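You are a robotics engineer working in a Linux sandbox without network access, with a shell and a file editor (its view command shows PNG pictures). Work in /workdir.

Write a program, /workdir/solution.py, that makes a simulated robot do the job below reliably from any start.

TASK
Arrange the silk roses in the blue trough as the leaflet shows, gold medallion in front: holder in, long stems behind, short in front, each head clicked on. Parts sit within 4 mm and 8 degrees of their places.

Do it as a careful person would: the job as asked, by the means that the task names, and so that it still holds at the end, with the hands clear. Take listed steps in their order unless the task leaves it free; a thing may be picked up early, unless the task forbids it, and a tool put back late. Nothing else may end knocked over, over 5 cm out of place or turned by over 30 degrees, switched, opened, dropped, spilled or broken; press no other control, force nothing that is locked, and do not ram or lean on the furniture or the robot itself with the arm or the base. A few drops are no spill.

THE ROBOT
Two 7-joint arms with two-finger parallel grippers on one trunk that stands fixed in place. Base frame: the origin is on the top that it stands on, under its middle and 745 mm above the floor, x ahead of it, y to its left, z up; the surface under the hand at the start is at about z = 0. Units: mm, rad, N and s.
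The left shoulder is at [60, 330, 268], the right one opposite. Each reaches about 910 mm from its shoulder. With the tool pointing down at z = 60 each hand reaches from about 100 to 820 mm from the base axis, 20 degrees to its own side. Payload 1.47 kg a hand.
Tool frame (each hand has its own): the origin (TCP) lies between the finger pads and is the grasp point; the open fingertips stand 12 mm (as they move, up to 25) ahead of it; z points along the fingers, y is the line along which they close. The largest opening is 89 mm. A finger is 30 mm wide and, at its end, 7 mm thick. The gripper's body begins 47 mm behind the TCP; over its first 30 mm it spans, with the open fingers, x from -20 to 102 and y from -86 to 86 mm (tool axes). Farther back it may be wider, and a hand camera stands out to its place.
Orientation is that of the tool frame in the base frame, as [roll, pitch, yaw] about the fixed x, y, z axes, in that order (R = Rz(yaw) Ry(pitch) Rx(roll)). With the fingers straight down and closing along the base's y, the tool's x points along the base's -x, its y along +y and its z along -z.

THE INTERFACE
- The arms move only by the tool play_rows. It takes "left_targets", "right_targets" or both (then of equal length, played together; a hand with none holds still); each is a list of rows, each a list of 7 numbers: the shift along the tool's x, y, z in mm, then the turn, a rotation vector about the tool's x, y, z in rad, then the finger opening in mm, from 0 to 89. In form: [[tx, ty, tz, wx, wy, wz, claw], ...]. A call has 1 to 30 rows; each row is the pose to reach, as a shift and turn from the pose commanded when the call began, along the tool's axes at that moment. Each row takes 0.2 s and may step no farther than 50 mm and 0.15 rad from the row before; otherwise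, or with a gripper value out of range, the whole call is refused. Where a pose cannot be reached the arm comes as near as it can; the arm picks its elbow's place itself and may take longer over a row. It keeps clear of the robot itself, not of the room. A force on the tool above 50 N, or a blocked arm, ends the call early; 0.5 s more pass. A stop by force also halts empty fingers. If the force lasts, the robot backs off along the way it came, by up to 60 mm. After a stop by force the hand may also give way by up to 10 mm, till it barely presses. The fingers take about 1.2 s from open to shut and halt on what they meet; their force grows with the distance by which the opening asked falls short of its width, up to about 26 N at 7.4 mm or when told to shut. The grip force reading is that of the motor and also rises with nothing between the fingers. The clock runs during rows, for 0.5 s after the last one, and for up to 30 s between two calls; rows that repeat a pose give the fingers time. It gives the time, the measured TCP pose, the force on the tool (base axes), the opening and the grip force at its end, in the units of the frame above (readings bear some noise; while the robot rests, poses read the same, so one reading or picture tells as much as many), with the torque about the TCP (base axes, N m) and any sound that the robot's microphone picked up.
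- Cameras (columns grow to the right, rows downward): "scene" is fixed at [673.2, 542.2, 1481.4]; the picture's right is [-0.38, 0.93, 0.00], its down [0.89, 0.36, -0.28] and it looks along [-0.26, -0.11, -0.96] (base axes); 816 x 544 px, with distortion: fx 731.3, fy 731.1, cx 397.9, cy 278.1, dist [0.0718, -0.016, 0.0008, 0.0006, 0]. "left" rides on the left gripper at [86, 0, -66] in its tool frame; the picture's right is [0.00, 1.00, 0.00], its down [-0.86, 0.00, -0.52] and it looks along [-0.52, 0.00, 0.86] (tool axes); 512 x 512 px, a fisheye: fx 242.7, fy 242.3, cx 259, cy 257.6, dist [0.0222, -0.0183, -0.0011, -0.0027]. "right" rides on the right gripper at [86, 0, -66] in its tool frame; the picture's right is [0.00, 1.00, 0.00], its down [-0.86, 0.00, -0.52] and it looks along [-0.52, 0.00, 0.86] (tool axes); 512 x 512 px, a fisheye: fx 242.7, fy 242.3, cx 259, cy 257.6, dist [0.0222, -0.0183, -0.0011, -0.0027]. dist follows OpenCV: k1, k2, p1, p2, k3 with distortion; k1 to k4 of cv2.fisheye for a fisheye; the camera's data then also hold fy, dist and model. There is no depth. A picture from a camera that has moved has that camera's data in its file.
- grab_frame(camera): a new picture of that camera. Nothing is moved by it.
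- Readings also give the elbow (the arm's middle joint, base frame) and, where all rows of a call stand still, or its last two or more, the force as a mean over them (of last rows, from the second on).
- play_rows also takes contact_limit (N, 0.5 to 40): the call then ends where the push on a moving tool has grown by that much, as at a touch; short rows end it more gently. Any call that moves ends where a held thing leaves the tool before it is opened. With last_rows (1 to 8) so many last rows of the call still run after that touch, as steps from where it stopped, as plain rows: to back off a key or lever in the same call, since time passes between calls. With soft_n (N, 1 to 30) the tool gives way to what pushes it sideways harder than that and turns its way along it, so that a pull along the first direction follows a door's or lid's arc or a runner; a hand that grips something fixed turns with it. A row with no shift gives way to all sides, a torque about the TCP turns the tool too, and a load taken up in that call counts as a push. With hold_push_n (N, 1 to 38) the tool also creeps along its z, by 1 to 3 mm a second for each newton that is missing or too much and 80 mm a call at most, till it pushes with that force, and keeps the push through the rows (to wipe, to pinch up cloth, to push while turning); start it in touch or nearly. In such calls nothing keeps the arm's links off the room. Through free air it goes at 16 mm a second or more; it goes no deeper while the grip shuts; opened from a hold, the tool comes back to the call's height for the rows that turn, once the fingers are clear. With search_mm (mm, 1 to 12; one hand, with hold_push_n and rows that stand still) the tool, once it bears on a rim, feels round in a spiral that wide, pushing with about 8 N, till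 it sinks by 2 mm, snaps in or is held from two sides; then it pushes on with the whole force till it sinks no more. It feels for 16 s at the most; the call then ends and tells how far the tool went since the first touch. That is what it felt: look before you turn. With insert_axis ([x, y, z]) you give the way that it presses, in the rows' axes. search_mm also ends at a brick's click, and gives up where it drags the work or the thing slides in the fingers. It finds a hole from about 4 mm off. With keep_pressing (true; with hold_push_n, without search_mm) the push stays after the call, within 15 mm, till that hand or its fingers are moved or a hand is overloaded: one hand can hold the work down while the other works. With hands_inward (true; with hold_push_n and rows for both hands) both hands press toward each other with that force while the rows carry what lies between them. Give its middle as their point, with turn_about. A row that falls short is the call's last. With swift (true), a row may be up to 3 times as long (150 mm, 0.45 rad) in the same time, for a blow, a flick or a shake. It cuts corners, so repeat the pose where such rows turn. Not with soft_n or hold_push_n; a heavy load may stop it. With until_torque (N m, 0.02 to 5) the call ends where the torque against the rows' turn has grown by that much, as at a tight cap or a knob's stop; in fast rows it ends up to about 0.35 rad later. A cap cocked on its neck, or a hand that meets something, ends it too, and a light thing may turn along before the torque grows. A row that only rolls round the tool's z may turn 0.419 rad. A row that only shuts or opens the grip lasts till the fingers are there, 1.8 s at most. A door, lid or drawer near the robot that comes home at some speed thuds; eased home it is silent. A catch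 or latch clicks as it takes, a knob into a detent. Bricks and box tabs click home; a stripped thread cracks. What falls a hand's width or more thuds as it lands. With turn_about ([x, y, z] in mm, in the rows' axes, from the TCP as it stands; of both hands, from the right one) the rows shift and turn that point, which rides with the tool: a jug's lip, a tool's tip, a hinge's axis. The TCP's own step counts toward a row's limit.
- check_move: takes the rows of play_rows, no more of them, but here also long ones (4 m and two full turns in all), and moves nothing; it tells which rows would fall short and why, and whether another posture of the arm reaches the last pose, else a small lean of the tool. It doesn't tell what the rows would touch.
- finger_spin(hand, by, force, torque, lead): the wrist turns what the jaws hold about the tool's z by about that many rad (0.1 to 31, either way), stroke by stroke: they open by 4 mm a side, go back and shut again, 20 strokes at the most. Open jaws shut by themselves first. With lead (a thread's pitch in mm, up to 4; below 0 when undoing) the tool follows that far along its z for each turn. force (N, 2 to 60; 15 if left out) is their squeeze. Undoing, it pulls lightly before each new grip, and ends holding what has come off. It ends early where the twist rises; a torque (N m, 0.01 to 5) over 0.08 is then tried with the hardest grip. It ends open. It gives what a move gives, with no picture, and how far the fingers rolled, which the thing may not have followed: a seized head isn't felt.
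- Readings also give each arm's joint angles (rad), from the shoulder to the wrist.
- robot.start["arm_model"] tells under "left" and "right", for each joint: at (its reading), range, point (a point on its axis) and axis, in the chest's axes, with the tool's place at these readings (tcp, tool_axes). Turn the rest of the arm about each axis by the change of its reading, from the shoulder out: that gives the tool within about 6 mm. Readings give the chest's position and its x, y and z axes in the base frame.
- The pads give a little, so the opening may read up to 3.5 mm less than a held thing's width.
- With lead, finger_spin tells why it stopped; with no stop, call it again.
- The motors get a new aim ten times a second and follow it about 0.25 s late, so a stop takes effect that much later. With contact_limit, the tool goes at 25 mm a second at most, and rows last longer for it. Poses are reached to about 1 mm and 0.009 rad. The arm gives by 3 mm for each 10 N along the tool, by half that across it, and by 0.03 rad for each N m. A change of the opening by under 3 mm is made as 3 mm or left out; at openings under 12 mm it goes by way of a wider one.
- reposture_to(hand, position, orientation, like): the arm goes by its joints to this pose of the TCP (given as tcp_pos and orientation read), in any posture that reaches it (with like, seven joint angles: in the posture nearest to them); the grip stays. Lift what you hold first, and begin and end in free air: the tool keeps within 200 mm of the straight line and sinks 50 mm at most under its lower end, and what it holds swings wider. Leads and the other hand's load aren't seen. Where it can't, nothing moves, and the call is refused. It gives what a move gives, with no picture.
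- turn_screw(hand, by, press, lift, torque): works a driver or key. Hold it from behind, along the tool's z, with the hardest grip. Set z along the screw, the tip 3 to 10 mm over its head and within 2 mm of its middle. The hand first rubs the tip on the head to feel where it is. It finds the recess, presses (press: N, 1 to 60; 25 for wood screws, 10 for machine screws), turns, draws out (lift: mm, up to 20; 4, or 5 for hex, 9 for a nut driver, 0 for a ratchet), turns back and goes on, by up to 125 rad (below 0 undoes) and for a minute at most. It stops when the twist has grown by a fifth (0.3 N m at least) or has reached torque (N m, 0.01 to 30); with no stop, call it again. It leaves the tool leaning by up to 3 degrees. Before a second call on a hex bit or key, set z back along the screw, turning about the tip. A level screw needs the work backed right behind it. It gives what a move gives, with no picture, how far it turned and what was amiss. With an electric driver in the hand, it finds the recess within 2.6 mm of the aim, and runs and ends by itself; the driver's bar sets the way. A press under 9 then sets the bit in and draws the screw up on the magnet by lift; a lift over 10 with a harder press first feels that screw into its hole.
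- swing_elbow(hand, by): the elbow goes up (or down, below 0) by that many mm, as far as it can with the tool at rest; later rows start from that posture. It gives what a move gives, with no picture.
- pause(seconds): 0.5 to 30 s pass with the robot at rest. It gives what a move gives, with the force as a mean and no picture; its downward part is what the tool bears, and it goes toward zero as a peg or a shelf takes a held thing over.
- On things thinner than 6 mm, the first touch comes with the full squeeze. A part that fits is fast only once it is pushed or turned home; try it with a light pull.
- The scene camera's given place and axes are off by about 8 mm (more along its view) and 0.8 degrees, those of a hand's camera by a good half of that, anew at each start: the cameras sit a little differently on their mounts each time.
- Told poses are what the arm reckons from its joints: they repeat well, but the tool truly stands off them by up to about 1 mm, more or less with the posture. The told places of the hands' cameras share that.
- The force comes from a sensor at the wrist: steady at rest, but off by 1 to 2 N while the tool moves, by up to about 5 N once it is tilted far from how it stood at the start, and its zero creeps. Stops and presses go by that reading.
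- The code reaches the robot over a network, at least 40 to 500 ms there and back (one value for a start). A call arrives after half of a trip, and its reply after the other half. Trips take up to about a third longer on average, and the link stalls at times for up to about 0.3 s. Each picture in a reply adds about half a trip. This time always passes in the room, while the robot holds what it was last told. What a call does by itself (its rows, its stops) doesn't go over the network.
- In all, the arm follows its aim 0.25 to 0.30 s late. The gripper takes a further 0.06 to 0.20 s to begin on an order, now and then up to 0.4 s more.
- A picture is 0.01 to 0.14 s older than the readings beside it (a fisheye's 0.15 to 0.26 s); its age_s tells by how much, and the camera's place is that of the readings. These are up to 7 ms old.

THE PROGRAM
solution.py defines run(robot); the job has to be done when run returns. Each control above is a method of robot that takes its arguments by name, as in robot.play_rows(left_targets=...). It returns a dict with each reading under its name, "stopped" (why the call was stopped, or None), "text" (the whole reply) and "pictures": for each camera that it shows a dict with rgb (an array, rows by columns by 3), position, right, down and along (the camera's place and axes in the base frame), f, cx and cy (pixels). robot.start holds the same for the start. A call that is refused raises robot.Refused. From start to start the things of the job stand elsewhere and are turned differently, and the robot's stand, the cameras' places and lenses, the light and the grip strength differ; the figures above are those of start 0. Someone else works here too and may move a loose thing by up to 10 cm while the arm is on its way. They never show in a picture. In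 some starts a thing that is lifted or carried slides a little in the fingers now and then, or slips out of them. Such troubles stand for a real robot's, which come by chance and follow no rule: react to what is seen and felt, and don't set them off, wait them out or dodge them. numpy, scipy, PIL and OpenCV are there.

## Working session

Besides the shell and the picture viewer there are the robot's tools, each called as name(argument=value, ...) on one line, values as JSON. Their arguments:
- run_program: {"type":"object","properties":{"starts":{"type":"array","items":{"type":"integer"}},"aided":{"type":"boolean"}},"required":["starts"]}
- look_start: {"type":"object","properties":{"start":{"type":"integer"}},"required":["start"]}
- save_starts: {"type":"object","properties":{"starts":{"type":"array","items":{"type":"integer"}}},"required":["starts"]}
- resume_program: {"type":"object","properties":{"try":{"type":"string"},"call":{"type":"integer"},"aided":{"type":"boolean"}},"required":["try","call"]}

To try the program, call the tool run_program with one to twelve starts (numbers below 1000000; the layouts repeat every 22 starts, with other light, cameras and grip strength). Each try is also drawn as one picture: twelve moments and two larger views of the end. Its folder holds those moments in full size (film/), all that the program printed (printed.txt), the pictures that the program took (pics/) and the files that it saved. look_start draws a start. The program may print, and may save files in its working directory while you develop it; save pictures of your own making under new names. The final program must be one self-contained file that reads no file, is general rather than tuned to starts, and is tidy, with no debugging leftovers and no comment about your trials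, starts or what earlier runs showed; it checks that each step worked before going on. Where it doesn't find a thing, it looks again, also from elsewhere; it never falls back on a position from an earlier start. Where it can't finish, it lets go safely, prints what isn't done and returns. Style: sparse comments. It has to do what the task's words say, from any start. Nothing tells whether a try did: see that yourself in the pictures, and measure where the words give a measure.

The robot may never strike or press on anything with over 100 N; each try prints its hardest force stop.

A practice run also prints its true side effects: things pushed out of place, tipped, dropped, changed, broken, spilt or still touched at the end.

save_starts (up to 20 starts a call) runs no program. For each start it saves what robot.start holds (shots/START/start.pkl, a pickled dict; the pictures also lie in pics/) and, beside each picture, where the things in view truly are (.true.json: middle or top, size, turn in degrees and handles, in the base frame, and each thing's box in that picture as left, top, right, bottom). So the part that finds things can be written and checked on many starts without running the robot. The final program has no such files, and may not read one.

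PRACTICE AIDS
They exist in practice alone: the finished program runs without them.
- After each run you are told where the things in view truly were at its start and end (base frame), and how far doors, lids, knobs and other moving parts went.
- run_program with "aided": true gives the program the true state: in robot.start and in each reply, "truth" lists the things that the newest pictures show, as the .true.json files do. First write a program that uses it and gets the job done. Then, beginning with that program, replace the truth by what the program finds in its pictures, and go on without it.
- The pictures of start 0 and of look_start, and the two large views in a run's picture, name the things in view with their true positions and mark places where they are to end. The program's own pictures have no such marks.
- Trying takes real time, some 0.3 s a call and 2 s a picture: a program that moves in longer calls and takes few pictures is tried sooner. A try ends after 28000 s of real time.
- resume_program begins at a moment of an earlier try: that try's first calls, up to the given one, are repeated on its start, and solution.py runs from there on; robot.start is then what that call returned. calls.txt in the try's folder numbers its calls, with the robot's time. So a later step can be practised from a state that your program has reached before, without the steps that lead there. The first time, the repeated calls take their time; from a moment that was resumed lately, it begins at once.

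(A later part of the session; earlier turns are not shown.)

View /workdir/v/a.png

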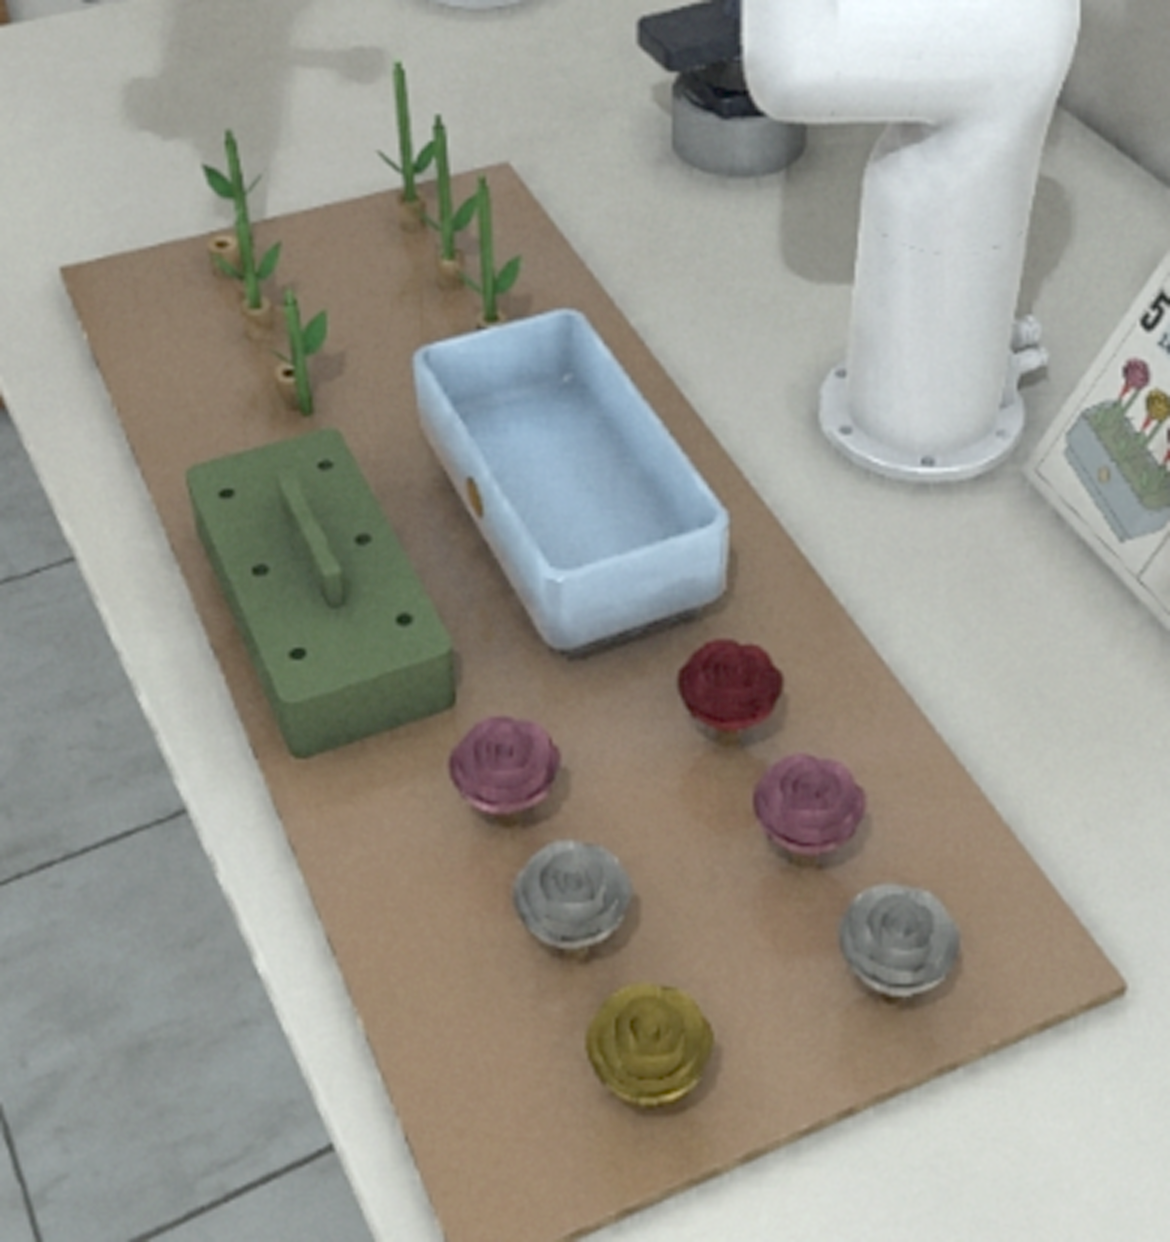

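View /workdir/v/b.png

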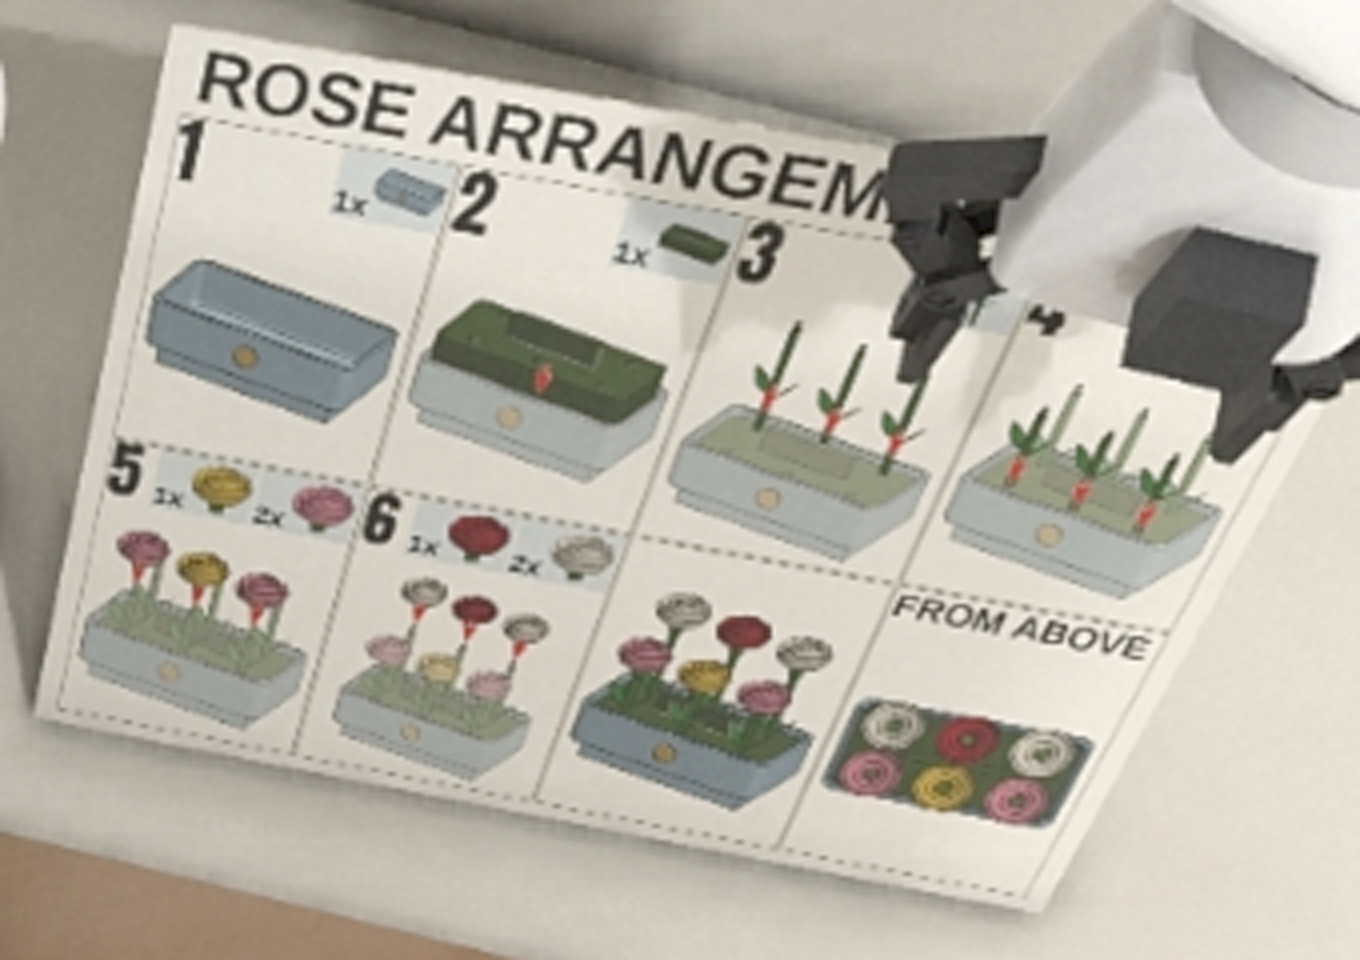

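```bash
mkdir -p /workdir/dev && cd /workdir && cat > dev/xlib.py <<'EOF'
import math, json, time
import numpy as np
import cv2
from scipy.spatial.transform import Rotation as Rot

def down(yaw):
    """tool pointing down, tool x along base heading yaw"""
    c, s = math.cos(yaw), math.sin(yaw)
    return np.array([[c, s, 0], [s, -c, 0], [0, 0, -1.0]])

def rotv(v):
    return Rot.from_rotvec(v).as_matrix()

class Arm:
    def __init__(s, robot, side):
        s.r, s.side = robot, side
        s.take(robot.start)
        s.cp, s.cR = s.p.copy(), s.R.copy()
        s.claw = min(89, s.gap)
    def take(s, rep):
        s.rep = rep
        s.p = np.array(rep[s.side + '_tcp_pos'], float)
        s.R = Rot.from_euler('xyz', rep[s.side + '_orientation']).as_matrix()
        s.gap = rep[s.side + '_finger_gap']
        s.F = np.array(rep[s.side + '_ft_force'], float)
        s.q = np.array(rep[s.side + '_joint angles'], float)
    def rows(s, p, R, claw, step=40, turn=0.14, rv=None):
        d = s.cR.T @ (np.array(p, float) - s.cp)
        w = Rot.from_matrix(s.cR.T @ R).as_rotvec() if rv is None else rv
        n = max(1, math.ceil(np.linalg.norm(d) / step), math.ceil(np.linalg.norm(w) / turn))
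        return [list(d * k / n) + list(w * k / n) + [claw] for k in range(1, n + 1)]
    def play(s, rows, **kw):
        rep = s.r.play_rows(**{s.side + '_targets': [[float(x) for x in r] for r in rows]}, **kw)
        s.take(rep)
        s.claw = rows[-1][6]
        if rep['stopped'] or kw.get('hold_push_n') or kw.get('soft_n'):
            print('STOP', rep['stopped'])
            s.cp, s.cR = s.p.copy(), s.R.copy()
        else:
            s.cp = s.cp + s.cR @ np.array(rows[-1][:3])
            s.cR = s.cR @ rotv(rows[-1][3:6])
        return rep
    def go(s, p=None, R=None, claw=None, step=40, hold=0, **kw):
        p = s.cp if p is None else p
        R = s.cR if R is None else R
        claw = s.claw if claw is None else claw
        rows = s.rows(p, R, claw, step)
        rows += [rows[-1]] * hold
        rep = s.play(rows[:30], **kw)
        if len(rows) > 30 and not rep['stopped']:
            return s.go(p, R, claw, step, hold, **kw)
        print(s.side, 'go', np.round(p, 1), 'err', np.round(s.p - p, 1), 'rot', np.round(Rot.from_matrix(R.T @ s.R).as_rotvec(), 3), 'q', s.q, 'F', s.F, 'gap', s.gap, 't', rep['time_s'], list(rep['pictures']))
        return rep
    def look(s):
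        return s.r.grab_frame(camera=s.side)

CAM_P = np.array([86., 0, -66])
CAM_A = np.array([-0.5171, 0, 0.856])
def cam_pose(pos, target, xhint):
    """tool pose putting the camera at pos looking at target"""
    a = np.array(target, float) - pos; a /= np.linalg.norm(a)
    dn = np.array(xhint, float); dn = dn - a * (dn @ a); dn /= np.linalg.norm(dn)
    rt = np.cross(dn, a)
    C = np.c_[rt, dn, a]
    Ct = np.array([[0, 1, 0], [-0.856, 0, -0.5171], [-0.5171, 0, 0.856]]).T
    R = C @ Ct.T
    R = Rot.from_matrix(R).as_matrix()
    return np.array(pos) - R @ CAM_P, R
EOF
cat > dev/e1.py <<'EOF'
def run(robot):
    L = Arm(robot, 'left')
    print(robot.start.keys())
    T = robot.start['truth']
    print(T)
    rep = L.go([400, 400, 300], down(math.pi))
    print(rep['text']); print(rep.keys())
    rep = L.look(); print(rep['text']); print(rep.keys())
    # heads
    L.go([430, 560, 160]); L.look()
    L.go([440, 446, 110]); L.look()
    L.go([440, 446, 220])
    L.go([490, 270, 200]); L.look()
    L.go([490, 270, 130]); L.look()
    L.go([490, 270, 220])
    L.go([380, 270, 220]); L.look()
    L.go([380, 20, 220]); L.look()
    L.go([440, 16, 150]); L.look()
    L.go([440, 16, 250])
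    L.go([400, 100, 250], down(math.pi/2))
    L.go([300, 100, 250], down(0)); L.look()
    L.go([280, 17, 165], down(0)); L.look()
    L.go([300, 100, 250], down(0))
    L.go([300, 270, 250], down(0)); L.look()
    L.go([300, 270, 140], down(0)); L.look()
    L.go([300, 270, 250], down(0))
    L.go([300, 600, 300], down(0)); L.look()
    # leaflet
    c = np.array([11, 619, 133.]); yaw = math.radians(72)
    u = np.array([math.cos(yaw), math.sin(yaw), 0]); f = np.array([math.sin(yaw), -math.cos(yaw), 0])
    v = (-193 * f + np.array([0, 0, 265])); v /= np.linalg.norm(v)
    n = np.cross(u, v)
    for a, b, dist in [(0, 0, 260), (50, 50, 150), (150, 50, 150), (150, -50, 160), (50, -50, 160), (-50, -50, 160)]:
        t = c + a * u + b * v
        nn = n + np.array([0, 0, 0.25]); nn /= np.linalg.norm(nn)
        p, R = cam_pose(t + nn * dist, t, v)
        print(p, R[:, 2], (p - c) @ n)
        L.go(p, R); L.look()
EOF
cat dev/xlib.py dev/e1.py > solution.py; python3 - <<'EOF'
exec(open('/workdir/dev/xlib.py').read())
c = np.array([11, 619, 133.]); yaw = math.radians(72)
u = np.array([math.cos(yaw), math.sin(yaw), 0]); f = np.array([math.sin(yaw), -math.cos(yaw), 0])
v = (-193 * f + np.array([0, 0, 265])); v /= np.linalg.norm(v)
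n = np.cross(u, v)
for a, b, dist in [(0, 0, 260), (50, 50, 150), (150, 50, 150), (150, -50, 160), (50, -50, 160), (-50, -50, 160)]:
    t = c + a * u + b * v
    nn = n + np.array([0, 0, 0.25]); nn /= np.linalg.norm(nn)
    p, R = cam_pose(t + nn * dist, t, v)
    print(p, R[:, 2], R[:,0], (p - c) @ n)
EOF
```

```text
[ 88.92513314 593.68058941 274.91314132] [-0.2108306   0.06850301 -0.97511938] [ 0.92739364 -0.30132846 -0.22168041] 149.7781139977923
[  3.78266344 673.91816601 236.1273982 ] [-0.2108306   0.06850301 -0.97511938] [ 0.92739364 -0.30132846 -0.22168041] 41.44613696809237
[ 34.68436288 769.02381764 236.1273982 ] [-0.2108306   0.06850301 -0.97511938] [ 0.92739364 -0.30132846 -0.22168041] 41.44613696809237
[ 97.27438984 748.6870851  162.49363026] [-0.2108306   0.06850301 -0.97511938] [ 0.92739364 -0.30132846 -0.22168041] 51.29449851624694
[ 66.37269041 653.58143347 162.49363026] [-0.2108306   0.06850301 -0.97511938] [ 0.92739364 -0.30132846 -0.22168041] 51.294498516246925
[ 35.47099097 558.47578184 162.49363026] [-0.2108306   0.06850301 -0.97511938] [ 0.92739364 -0.30132846 -0.22168041] 51.294498516246904
```

run_program(starts=[3], aided=true)

```text
start 3: the program ran to its end; ended at 57 s after 44 calls; force stops 0; side effects: none; picture: runs/003_start3/film.png
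truly, at the start (base frame, mm): blue flower trough middle [307.0, 272.0, 47.0], turned 89.0 degrees; green stem holder middle [452.0, 270.0, 43.0], turned 89.0 degrees; long rose stem middle [278.0, -58.0, 73.0], turned 179.0 degrees; long rose stem middle [279.0, 17.0, 73.0], turned 179.0 degrees; long rose stem middle [280.0, 92.0, 73.0], turned 179.0 degrees; short rose stem middle [408.0, -59.0, 56.0], turned 179.0 degrees; short rose stem middle [409.0, 16.0, 56.0], turned 179.0 degrees; short rose stem middle [410.0, 91.0, 56.0], turned 179.0 degrees; white silk rose middle [414.0, 528.0, 42.0], turned 89.0 degrees; red silk rose middle [293.0, 447.0, 42.0], turned 89.0 degrees; white silk rose middle [295.0, 611.0, 42.0], turned 89.0 degrees; pink silk rose middle [413.0, 446.0, 42.0], turned 89.0 degrees; yellow silk rose middle [415.0, 610.0, 42.0], turned 89.0 degrees; pink silk rose middle [294.0, 529.0, 42.0], turned 89.0 degrees; brown work board middle [352.0, 271.0, 16.0], turned 89.0 degrees; rose leaflet middle [11.0, 619.0, 133.0], turned 72.0 degrees
truly, at the end (base frame, mm): blue flower trough middle [307.0, 272.0, 47.0], turned 89.0 degrees; green stem holder middle [452.0, 270.0, 43.0], turned 89.0 degrees; long rose stem middle [278.0, -58.0, 73.0], turned 179.0 degrees; long rose stem middle [279.0, 17.0, 73.0], turned 179.0 degrees; long rose stem middle [280.0, 92.0, 73.0], turned 179.0 degrees; short rose stem middle [408.0, -59.0, 56.0], turned 179.0 degrees; short rose stem middle [409.0, 16.0, 56.0], turned 179.0 degrees; short rose stem middle [410.0, 91.0, 56.0], turned 179.0 degrees; white silk rose middle [414.0, 528.0, 42.0], turned 89.0 degrees; red silk rose middle [293.0, 447.0, 42.0], turned 89.0 degrees; white silk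 rose middle [295.0, 611.0, 42.0], turned 89.0 degrees; pink silk rose middle [413.0, 446.0, 42.0], turned 89.0 degrees; yellow silk rose middle [415.0, 610.0, 42.0], turned 89.0 degrees; pink silk rose middle [294.0, 529.0, 42.0], turned 89.0 degrees; rose leaflet middle [3.0, 624.0, 133.0], turned 73.0 degrees
eft go [280  17 165] err [-0.3  0.7 -0.7] rot [ 0.    -0.003  0.002] q [-0.452 -0.801  1.25   2.393  0.819  1.211  0.309] F [0.3 0.3 0.1] gap 88.8 t 31.4 []
left go [300 100 250] err [-0.5  0.3 -0.6] rot [-0.006 -0.     0.002] q [-0.382 -0.86   0.871  2.396  0.632  1.422  0.168] F [0.5 0.3 0.2] gap 88.8 t 33.5 []
left go [300 270 250] err [-0.5  0.4 -0.9] rot [-0.004 -0.002  0.002] q [-0.435 -0.958  0.492  2.623  0.405  1.431 -0.199] F [0.1 0.  0.1] gap 88.8 t 35.4 []
left go [300 270 140] err [-0.8  0.7 -0.7] rot [ 0.001 -0.003  0.   ] q [-0.391 -0.86   0.66   2.878  0.555  1.082 -0.208] F [0.3 0.  0. ] gap 88.8 t 37.4 []
left go [300 270 250] err [-0.4  0.  -0.2] rot [-0.002  0.003  0.   ] q [-0.435 -0.965  0.492  2.625  0.405  1.429 -0.197] F [ 0.4  0.4 -0.2] gap 88.8 t 39.2 []
left go [300 600 300] err [ 0.7 -0.6  0.6] rot [-0.  0.  0.] q [-0.747 -0.401 -0.079  2.225 -0.031  1.318 -0.812] F [0.1 0.1 0. ] gap 88.8 t 42.5 []
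[ 88.92513314 593.68058941 274.91314132] [-0.2108306   0.06850301 -0.97511938] 149.7781139977923
left go [ 88.9 593.7 274.9] err [ 0.9 -0.4 -0.1] rot [-0.001  0.001 -0.   ] q [-0.901 -0.805 -0.262  2.546 -0.414  1.435 -1.328] F [0.1 0.4 0.4] gap 88.8 t 45.8 []
[  3.78266344 673.91816601 236.1273982 ] [-0.2108306   0.06850301 -0.97511938] 41.44613696809237
left go [  3.8 673.9 236.1] err [1.1 0.4 1.2] rot [-0.005 -0.    -0.   ] q [-0.941 -0.578 -0.565  2.471 -0.562  1.194 -1.531] F [ 1.6 -0.5  3.4] gap 88.8 t 47.8 []
[ 34.68436288 769.02381764 236.1273982 ] [-0.2108306   0.06850301 -0.97511938] 41.44613696809237
left go [ 34.7 769.  236.1] err [-1.1 -0.1  0.3] rot [0.002 0.001 0.001] q [-0.808 -0.195 -0.684  2.197 -0.389  1.075 -1.616] F [0.1 0.5 0.3] gap 88.8 t 50.4 []
[ 97.27438984 748.6870851  162.49363026] [-0.2108306   0.06850301 -0.97511938] 51.29449851624694
left go [ 97.3 748.7 162.5] err [-0.6 -0.6  0. ] rot [-0.001 -0.003 -0.   ] q [-0.75  -0.119 -0.625  2.36  -0.382  0.888 -1.443] F [0.3 0.2 0.5] gap 88.8 t 52.2 []
[ 66.37269041 653.58143347 162.49363026] [-0.2108306   0.06850301 -0.97511938] 51.294498516246925
left go [ 66.4 653.6 162.5] err [0.3 0.3 0.8] rot [0.002 0.001 0.002] q [-0.852 -0.518 -0.55   2.662 -0.588  0.998 -1.318] F [0.  0.4 0.3] gap 88.8 t 54.8 []
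[ 35.47099097 558.47578184 162.49363026] [-0.2108306   0.06850301 -0.97511938] 51.294498516246904
left go [ 35.5 558.5 162.5] err [-0.4  1.1 -0.5] rot [ 0.006 -0.001  0.002] q [-1.031 -1.002 -0.438  2.934 -0.632  1.225 -1.356] F [0.3 0.7 0.2] gap 88.8 t 56.7 []
```

```bash
cd /workdir; ls runs/003_start3 runs/003_start3/pics | tr '\n' ' '; head -c 3500 runs/003_start3/printed.txt | cut -c1-420; cat > dev/mont.py <<'EOF'
import sys,cv2,numpy as np,glob
def br(a,g=0.7):
    a=a.astype(np.float32)/255
    m=np.percentile(a.max(2),99)
    return np.clip((a/max(m,.2))**g*255,0,255).astype('uint8')
def mont(files,out,cols=3,scale=1,crop=None,g=0.7):
    ims=[]
    for f in files:
        a=cv2.imread(f) if isinstance(f,str) else f
        if crop: a=a[crop[1]:crop[3],crop[0]:crop[2]]
        a=br(a,g) if g else a
        a=cv2.resize(a,None,fx=scale,fy=scale,interpolation=cv2.INTER_CUBIC if scale>=1 else cv2.INTER_AREA)
        if isinstance(f,str): cv2.putText(a,f.split('/')[-1][:-4],(4,16),0,0.55,(0,255,255),1)
        ims.append(a)
    h=max(a.shape[0] for a in ims); w=max(a.shape[1] for a in ims)
    ims=[np.pad(a,((0,h-a.shape[0]),(0,w-a.shape[1]),(0,0))) for a in ims]
    while len(ims)%cols: ims.append(np.zeros_like(ims[0]))
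    cv2.imwrite(out,np.vstack([np.hstack(ims[i:i+cols]) for i in range(0,len(ims),cols)]))
EOF
python3 -c "
import sys; sys.path.insert(0,'dev')
from mont import *
f=sorted(glob.glob('runs/003_start3/pics/*left.png'))
print(len(f))
mont(f[2:14],'v/a.png',4,0.8)
mont(f[14:],'v/b.png',3,1)
"
```

```text
runs/003_start3: calls.txt film film.png pics printed.txt solution.py  runs/003_start3/pics: 000_left.json 000_left.png 000_right.json 000_right.png 000_scene.json 000_scene.png 002_left.json 002_left.png 004_left.json 004_left.png 007_left.json 007_left.png 010_left.json 010_left.png 013_left.json 013_left.png 016_left.json 016_left.png 019_left.json 019_left.png 021_left.json 021_left.png 026_left.json 026_left.png 029_left.json 029_left.png 032_left.json 032_left.png 035_left.json 035_left.png 039_left.json 039_left.png 041_left.json 041_left.png 044_left.json 044_left.png 046_left.json 046_left.png 048_left.json 048_left.png 051_left.json 051_left.png 053_left.json 053_left.png dict_keys(['stopped', 'text', 'time_s', 'left_tcp_pos', 'left_orientation', 'left_ft_force', 'left_moment', 'left_finger_gap', 'left_gripper_force', 'left_joint angles', 'left_elbow', 'right_tcp_pos', 'right_orientation', 'right_ft_force', 'right_moment', 'right_finger_gap', 'right_gripper_force', 'right_joint angles', 'right_elbow', 'chest position', 'chest axes', 'truth', 'pictures', 'arm_model'])
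[{'name': 'blue flower trough', 'centre': [307.0, 272.0, 47.0], 'size': [210.0, 105.0, 76.0], 'yaw': 89.0, 'tilt': 0, 'foot_top_z': [9.0, 85.0]}, {'name': 'green stem holder', 'centre': [452.0, 270.0, 43.0], 'size': [194.0, 89.0, 68.0], 'yaw': 89.0, 'tilt': 0, 'foot_top_z': [9.0, 77.0]}, {'name': 'long rose stem', 'centre': [278.0, -58.0, 73.0], 'size': [45.0, 20.0, 128.0], 'yaw': 179.0, 'tilt': 0, 'foot_top_z': [9.0
left go [400 400 300] err [-0.3 -0.6 -0.4] rot [-0.002 -0.     0.002] q [-0.611 -0.482  0.332  2.265  0.154  1.339  2.789] F [0.4 0.3 0. ] gap 88.8 t 1.7 []
time_s: 1.7
left_tcp_pos: [399.7, 399.4, 299.6]
left_orientation: [3.14, 0.0, 3.14]
left_ft_force: [0.4, 0.3, 0.0]
left_moment: [-0.05, 0.04, 0.01]
left_finger_gap: 88.8
left_gripper_force: 0.1
left_joint angles: [-0.611, -0.482, 0.332, 2.265, 0.154, 1.339, 2.789]
left_elbow: [-5.2, 263.0, 550.9]
right_tcp_pos: [549.7, -330.1, 322.9]
right_orientation: [-3.141, 0.0, 3.14]
right_ft_force: [-0.1, 0.0, -0.1]
right_moment: [0.0, -0.01, 0.0]
right_finger_gap: 88.8
right_gripper_force: 0.0
right_joint angles: [1.812, -0.529, -1.47, 1.702, -0.525, 1.508, -2.745]
right_elbow: [145.1, -455.8, 524.0]
left joints allow a turn about the tool's z of: [6.283, -1.396]
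chest position
20
```

View /workdir/v/a.png

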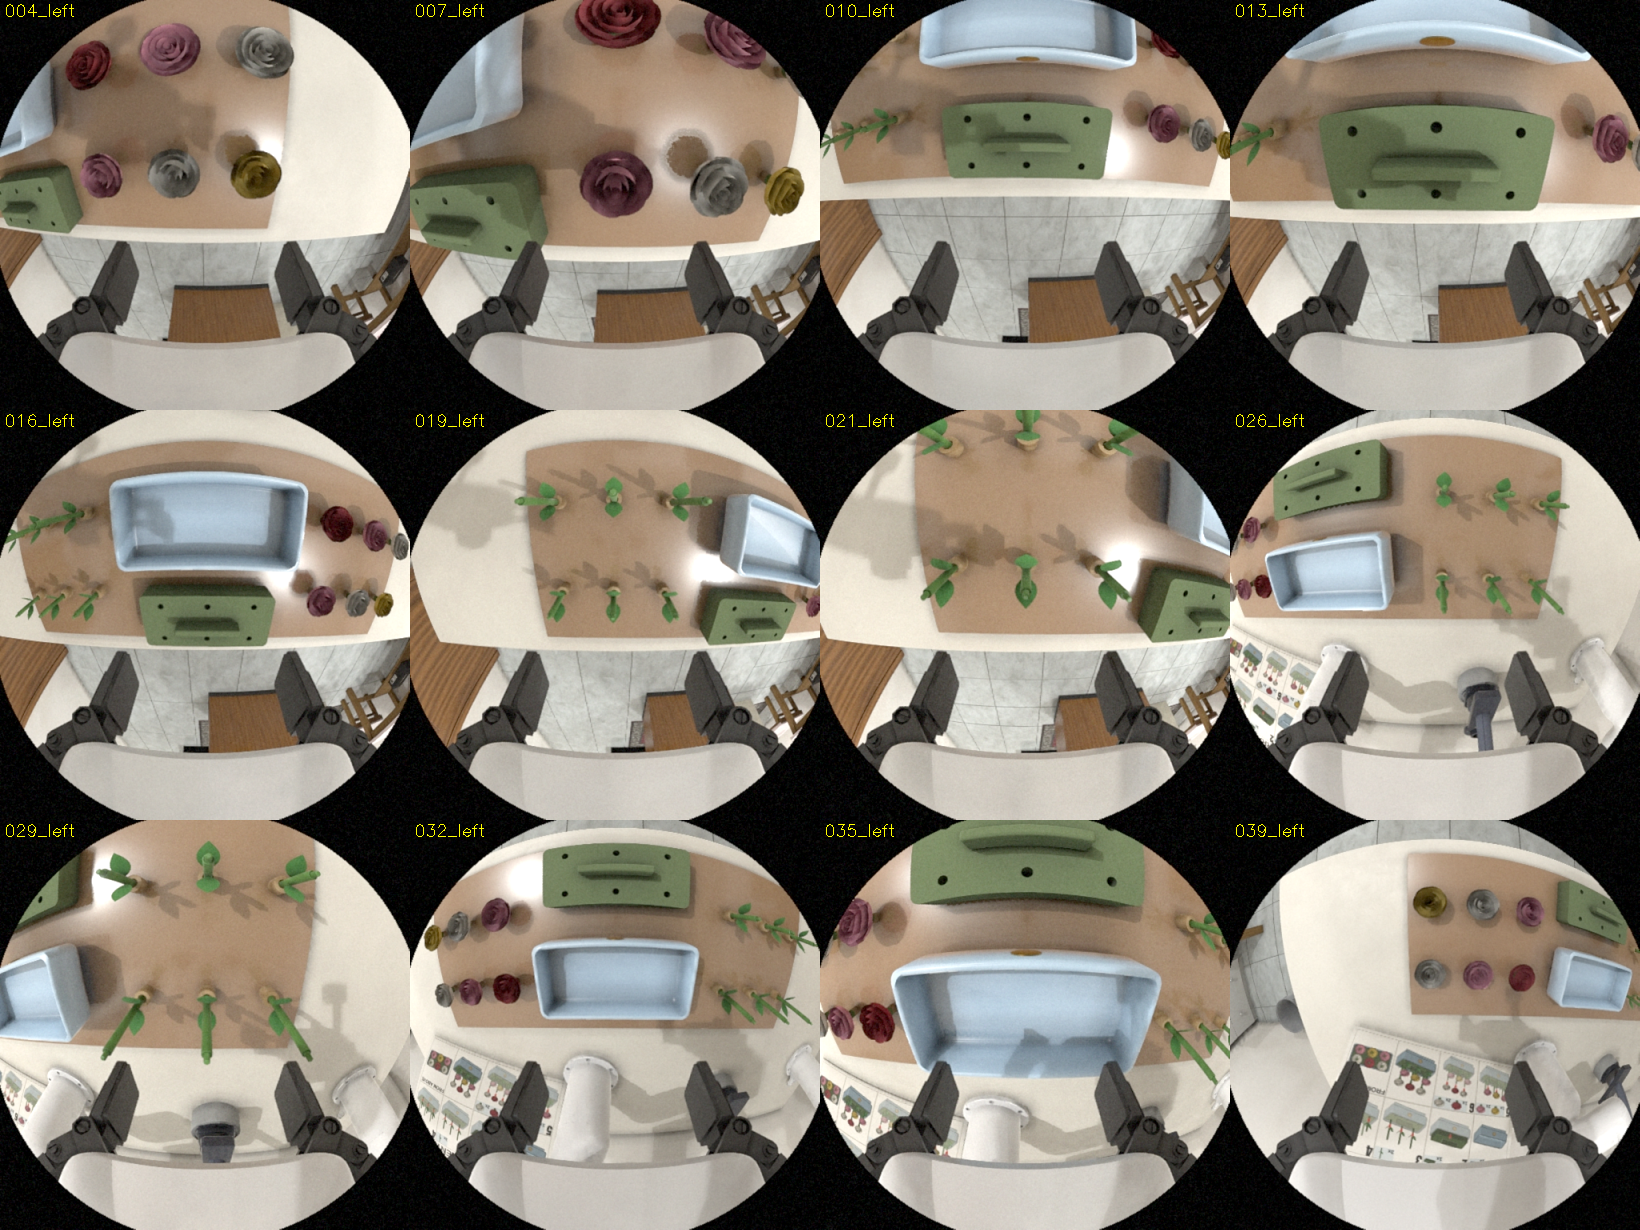

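View /workdir/v/b.png

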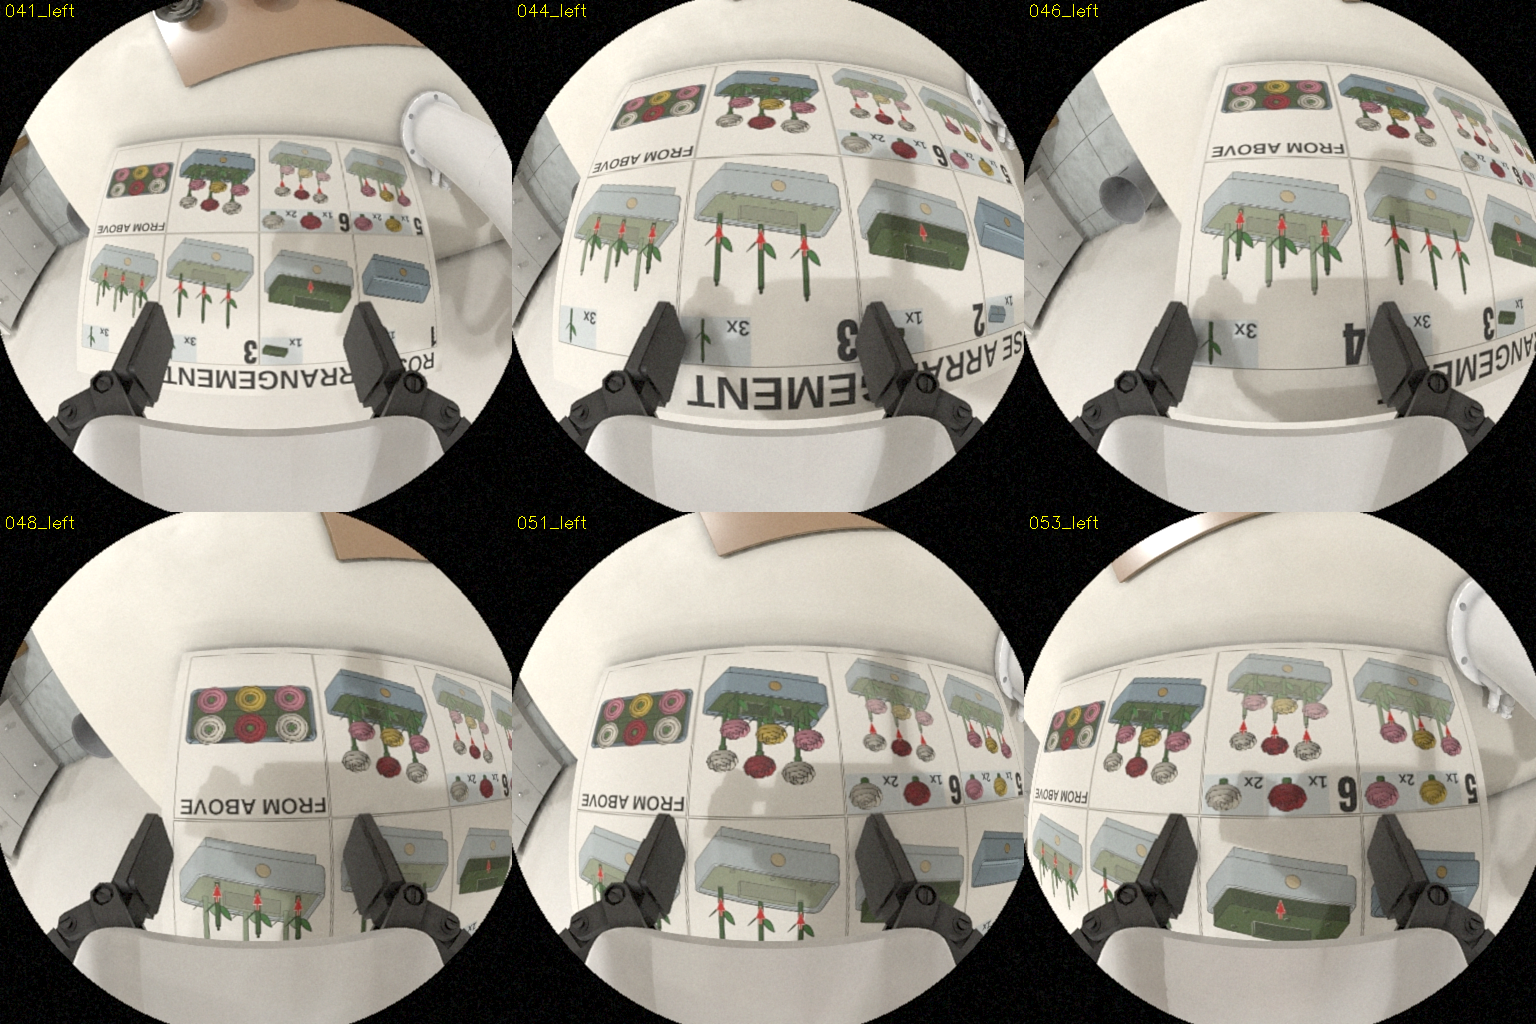

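```bash
cd /workdir; python3 -c "
import sys; sys.path.insert(0,'dev')
from mont import *
P='runs/003_start3/pics/'
def c(f,x0,y0,x1,y1,flip=True):
    a=cv2.imread(P+f)[y0:y1,x0:x1]
    return a[::-1,::-1].copy() if flip else a
mont([c('044_left.png',170,150,340,320),c('046_left.png',165,150,335,320),c('051_left.png',170,130,340,300),c('048_left.png',165,130,335,300)],'v/a.png',2,4)
mont([c('029_left.png',110,170,420,330,False),c('021_left.png',110,140,420,300,False),c('029_left.png',110,0,420,160,False)],'v/b.png',1,3)
"
```

```text
(no output)
```

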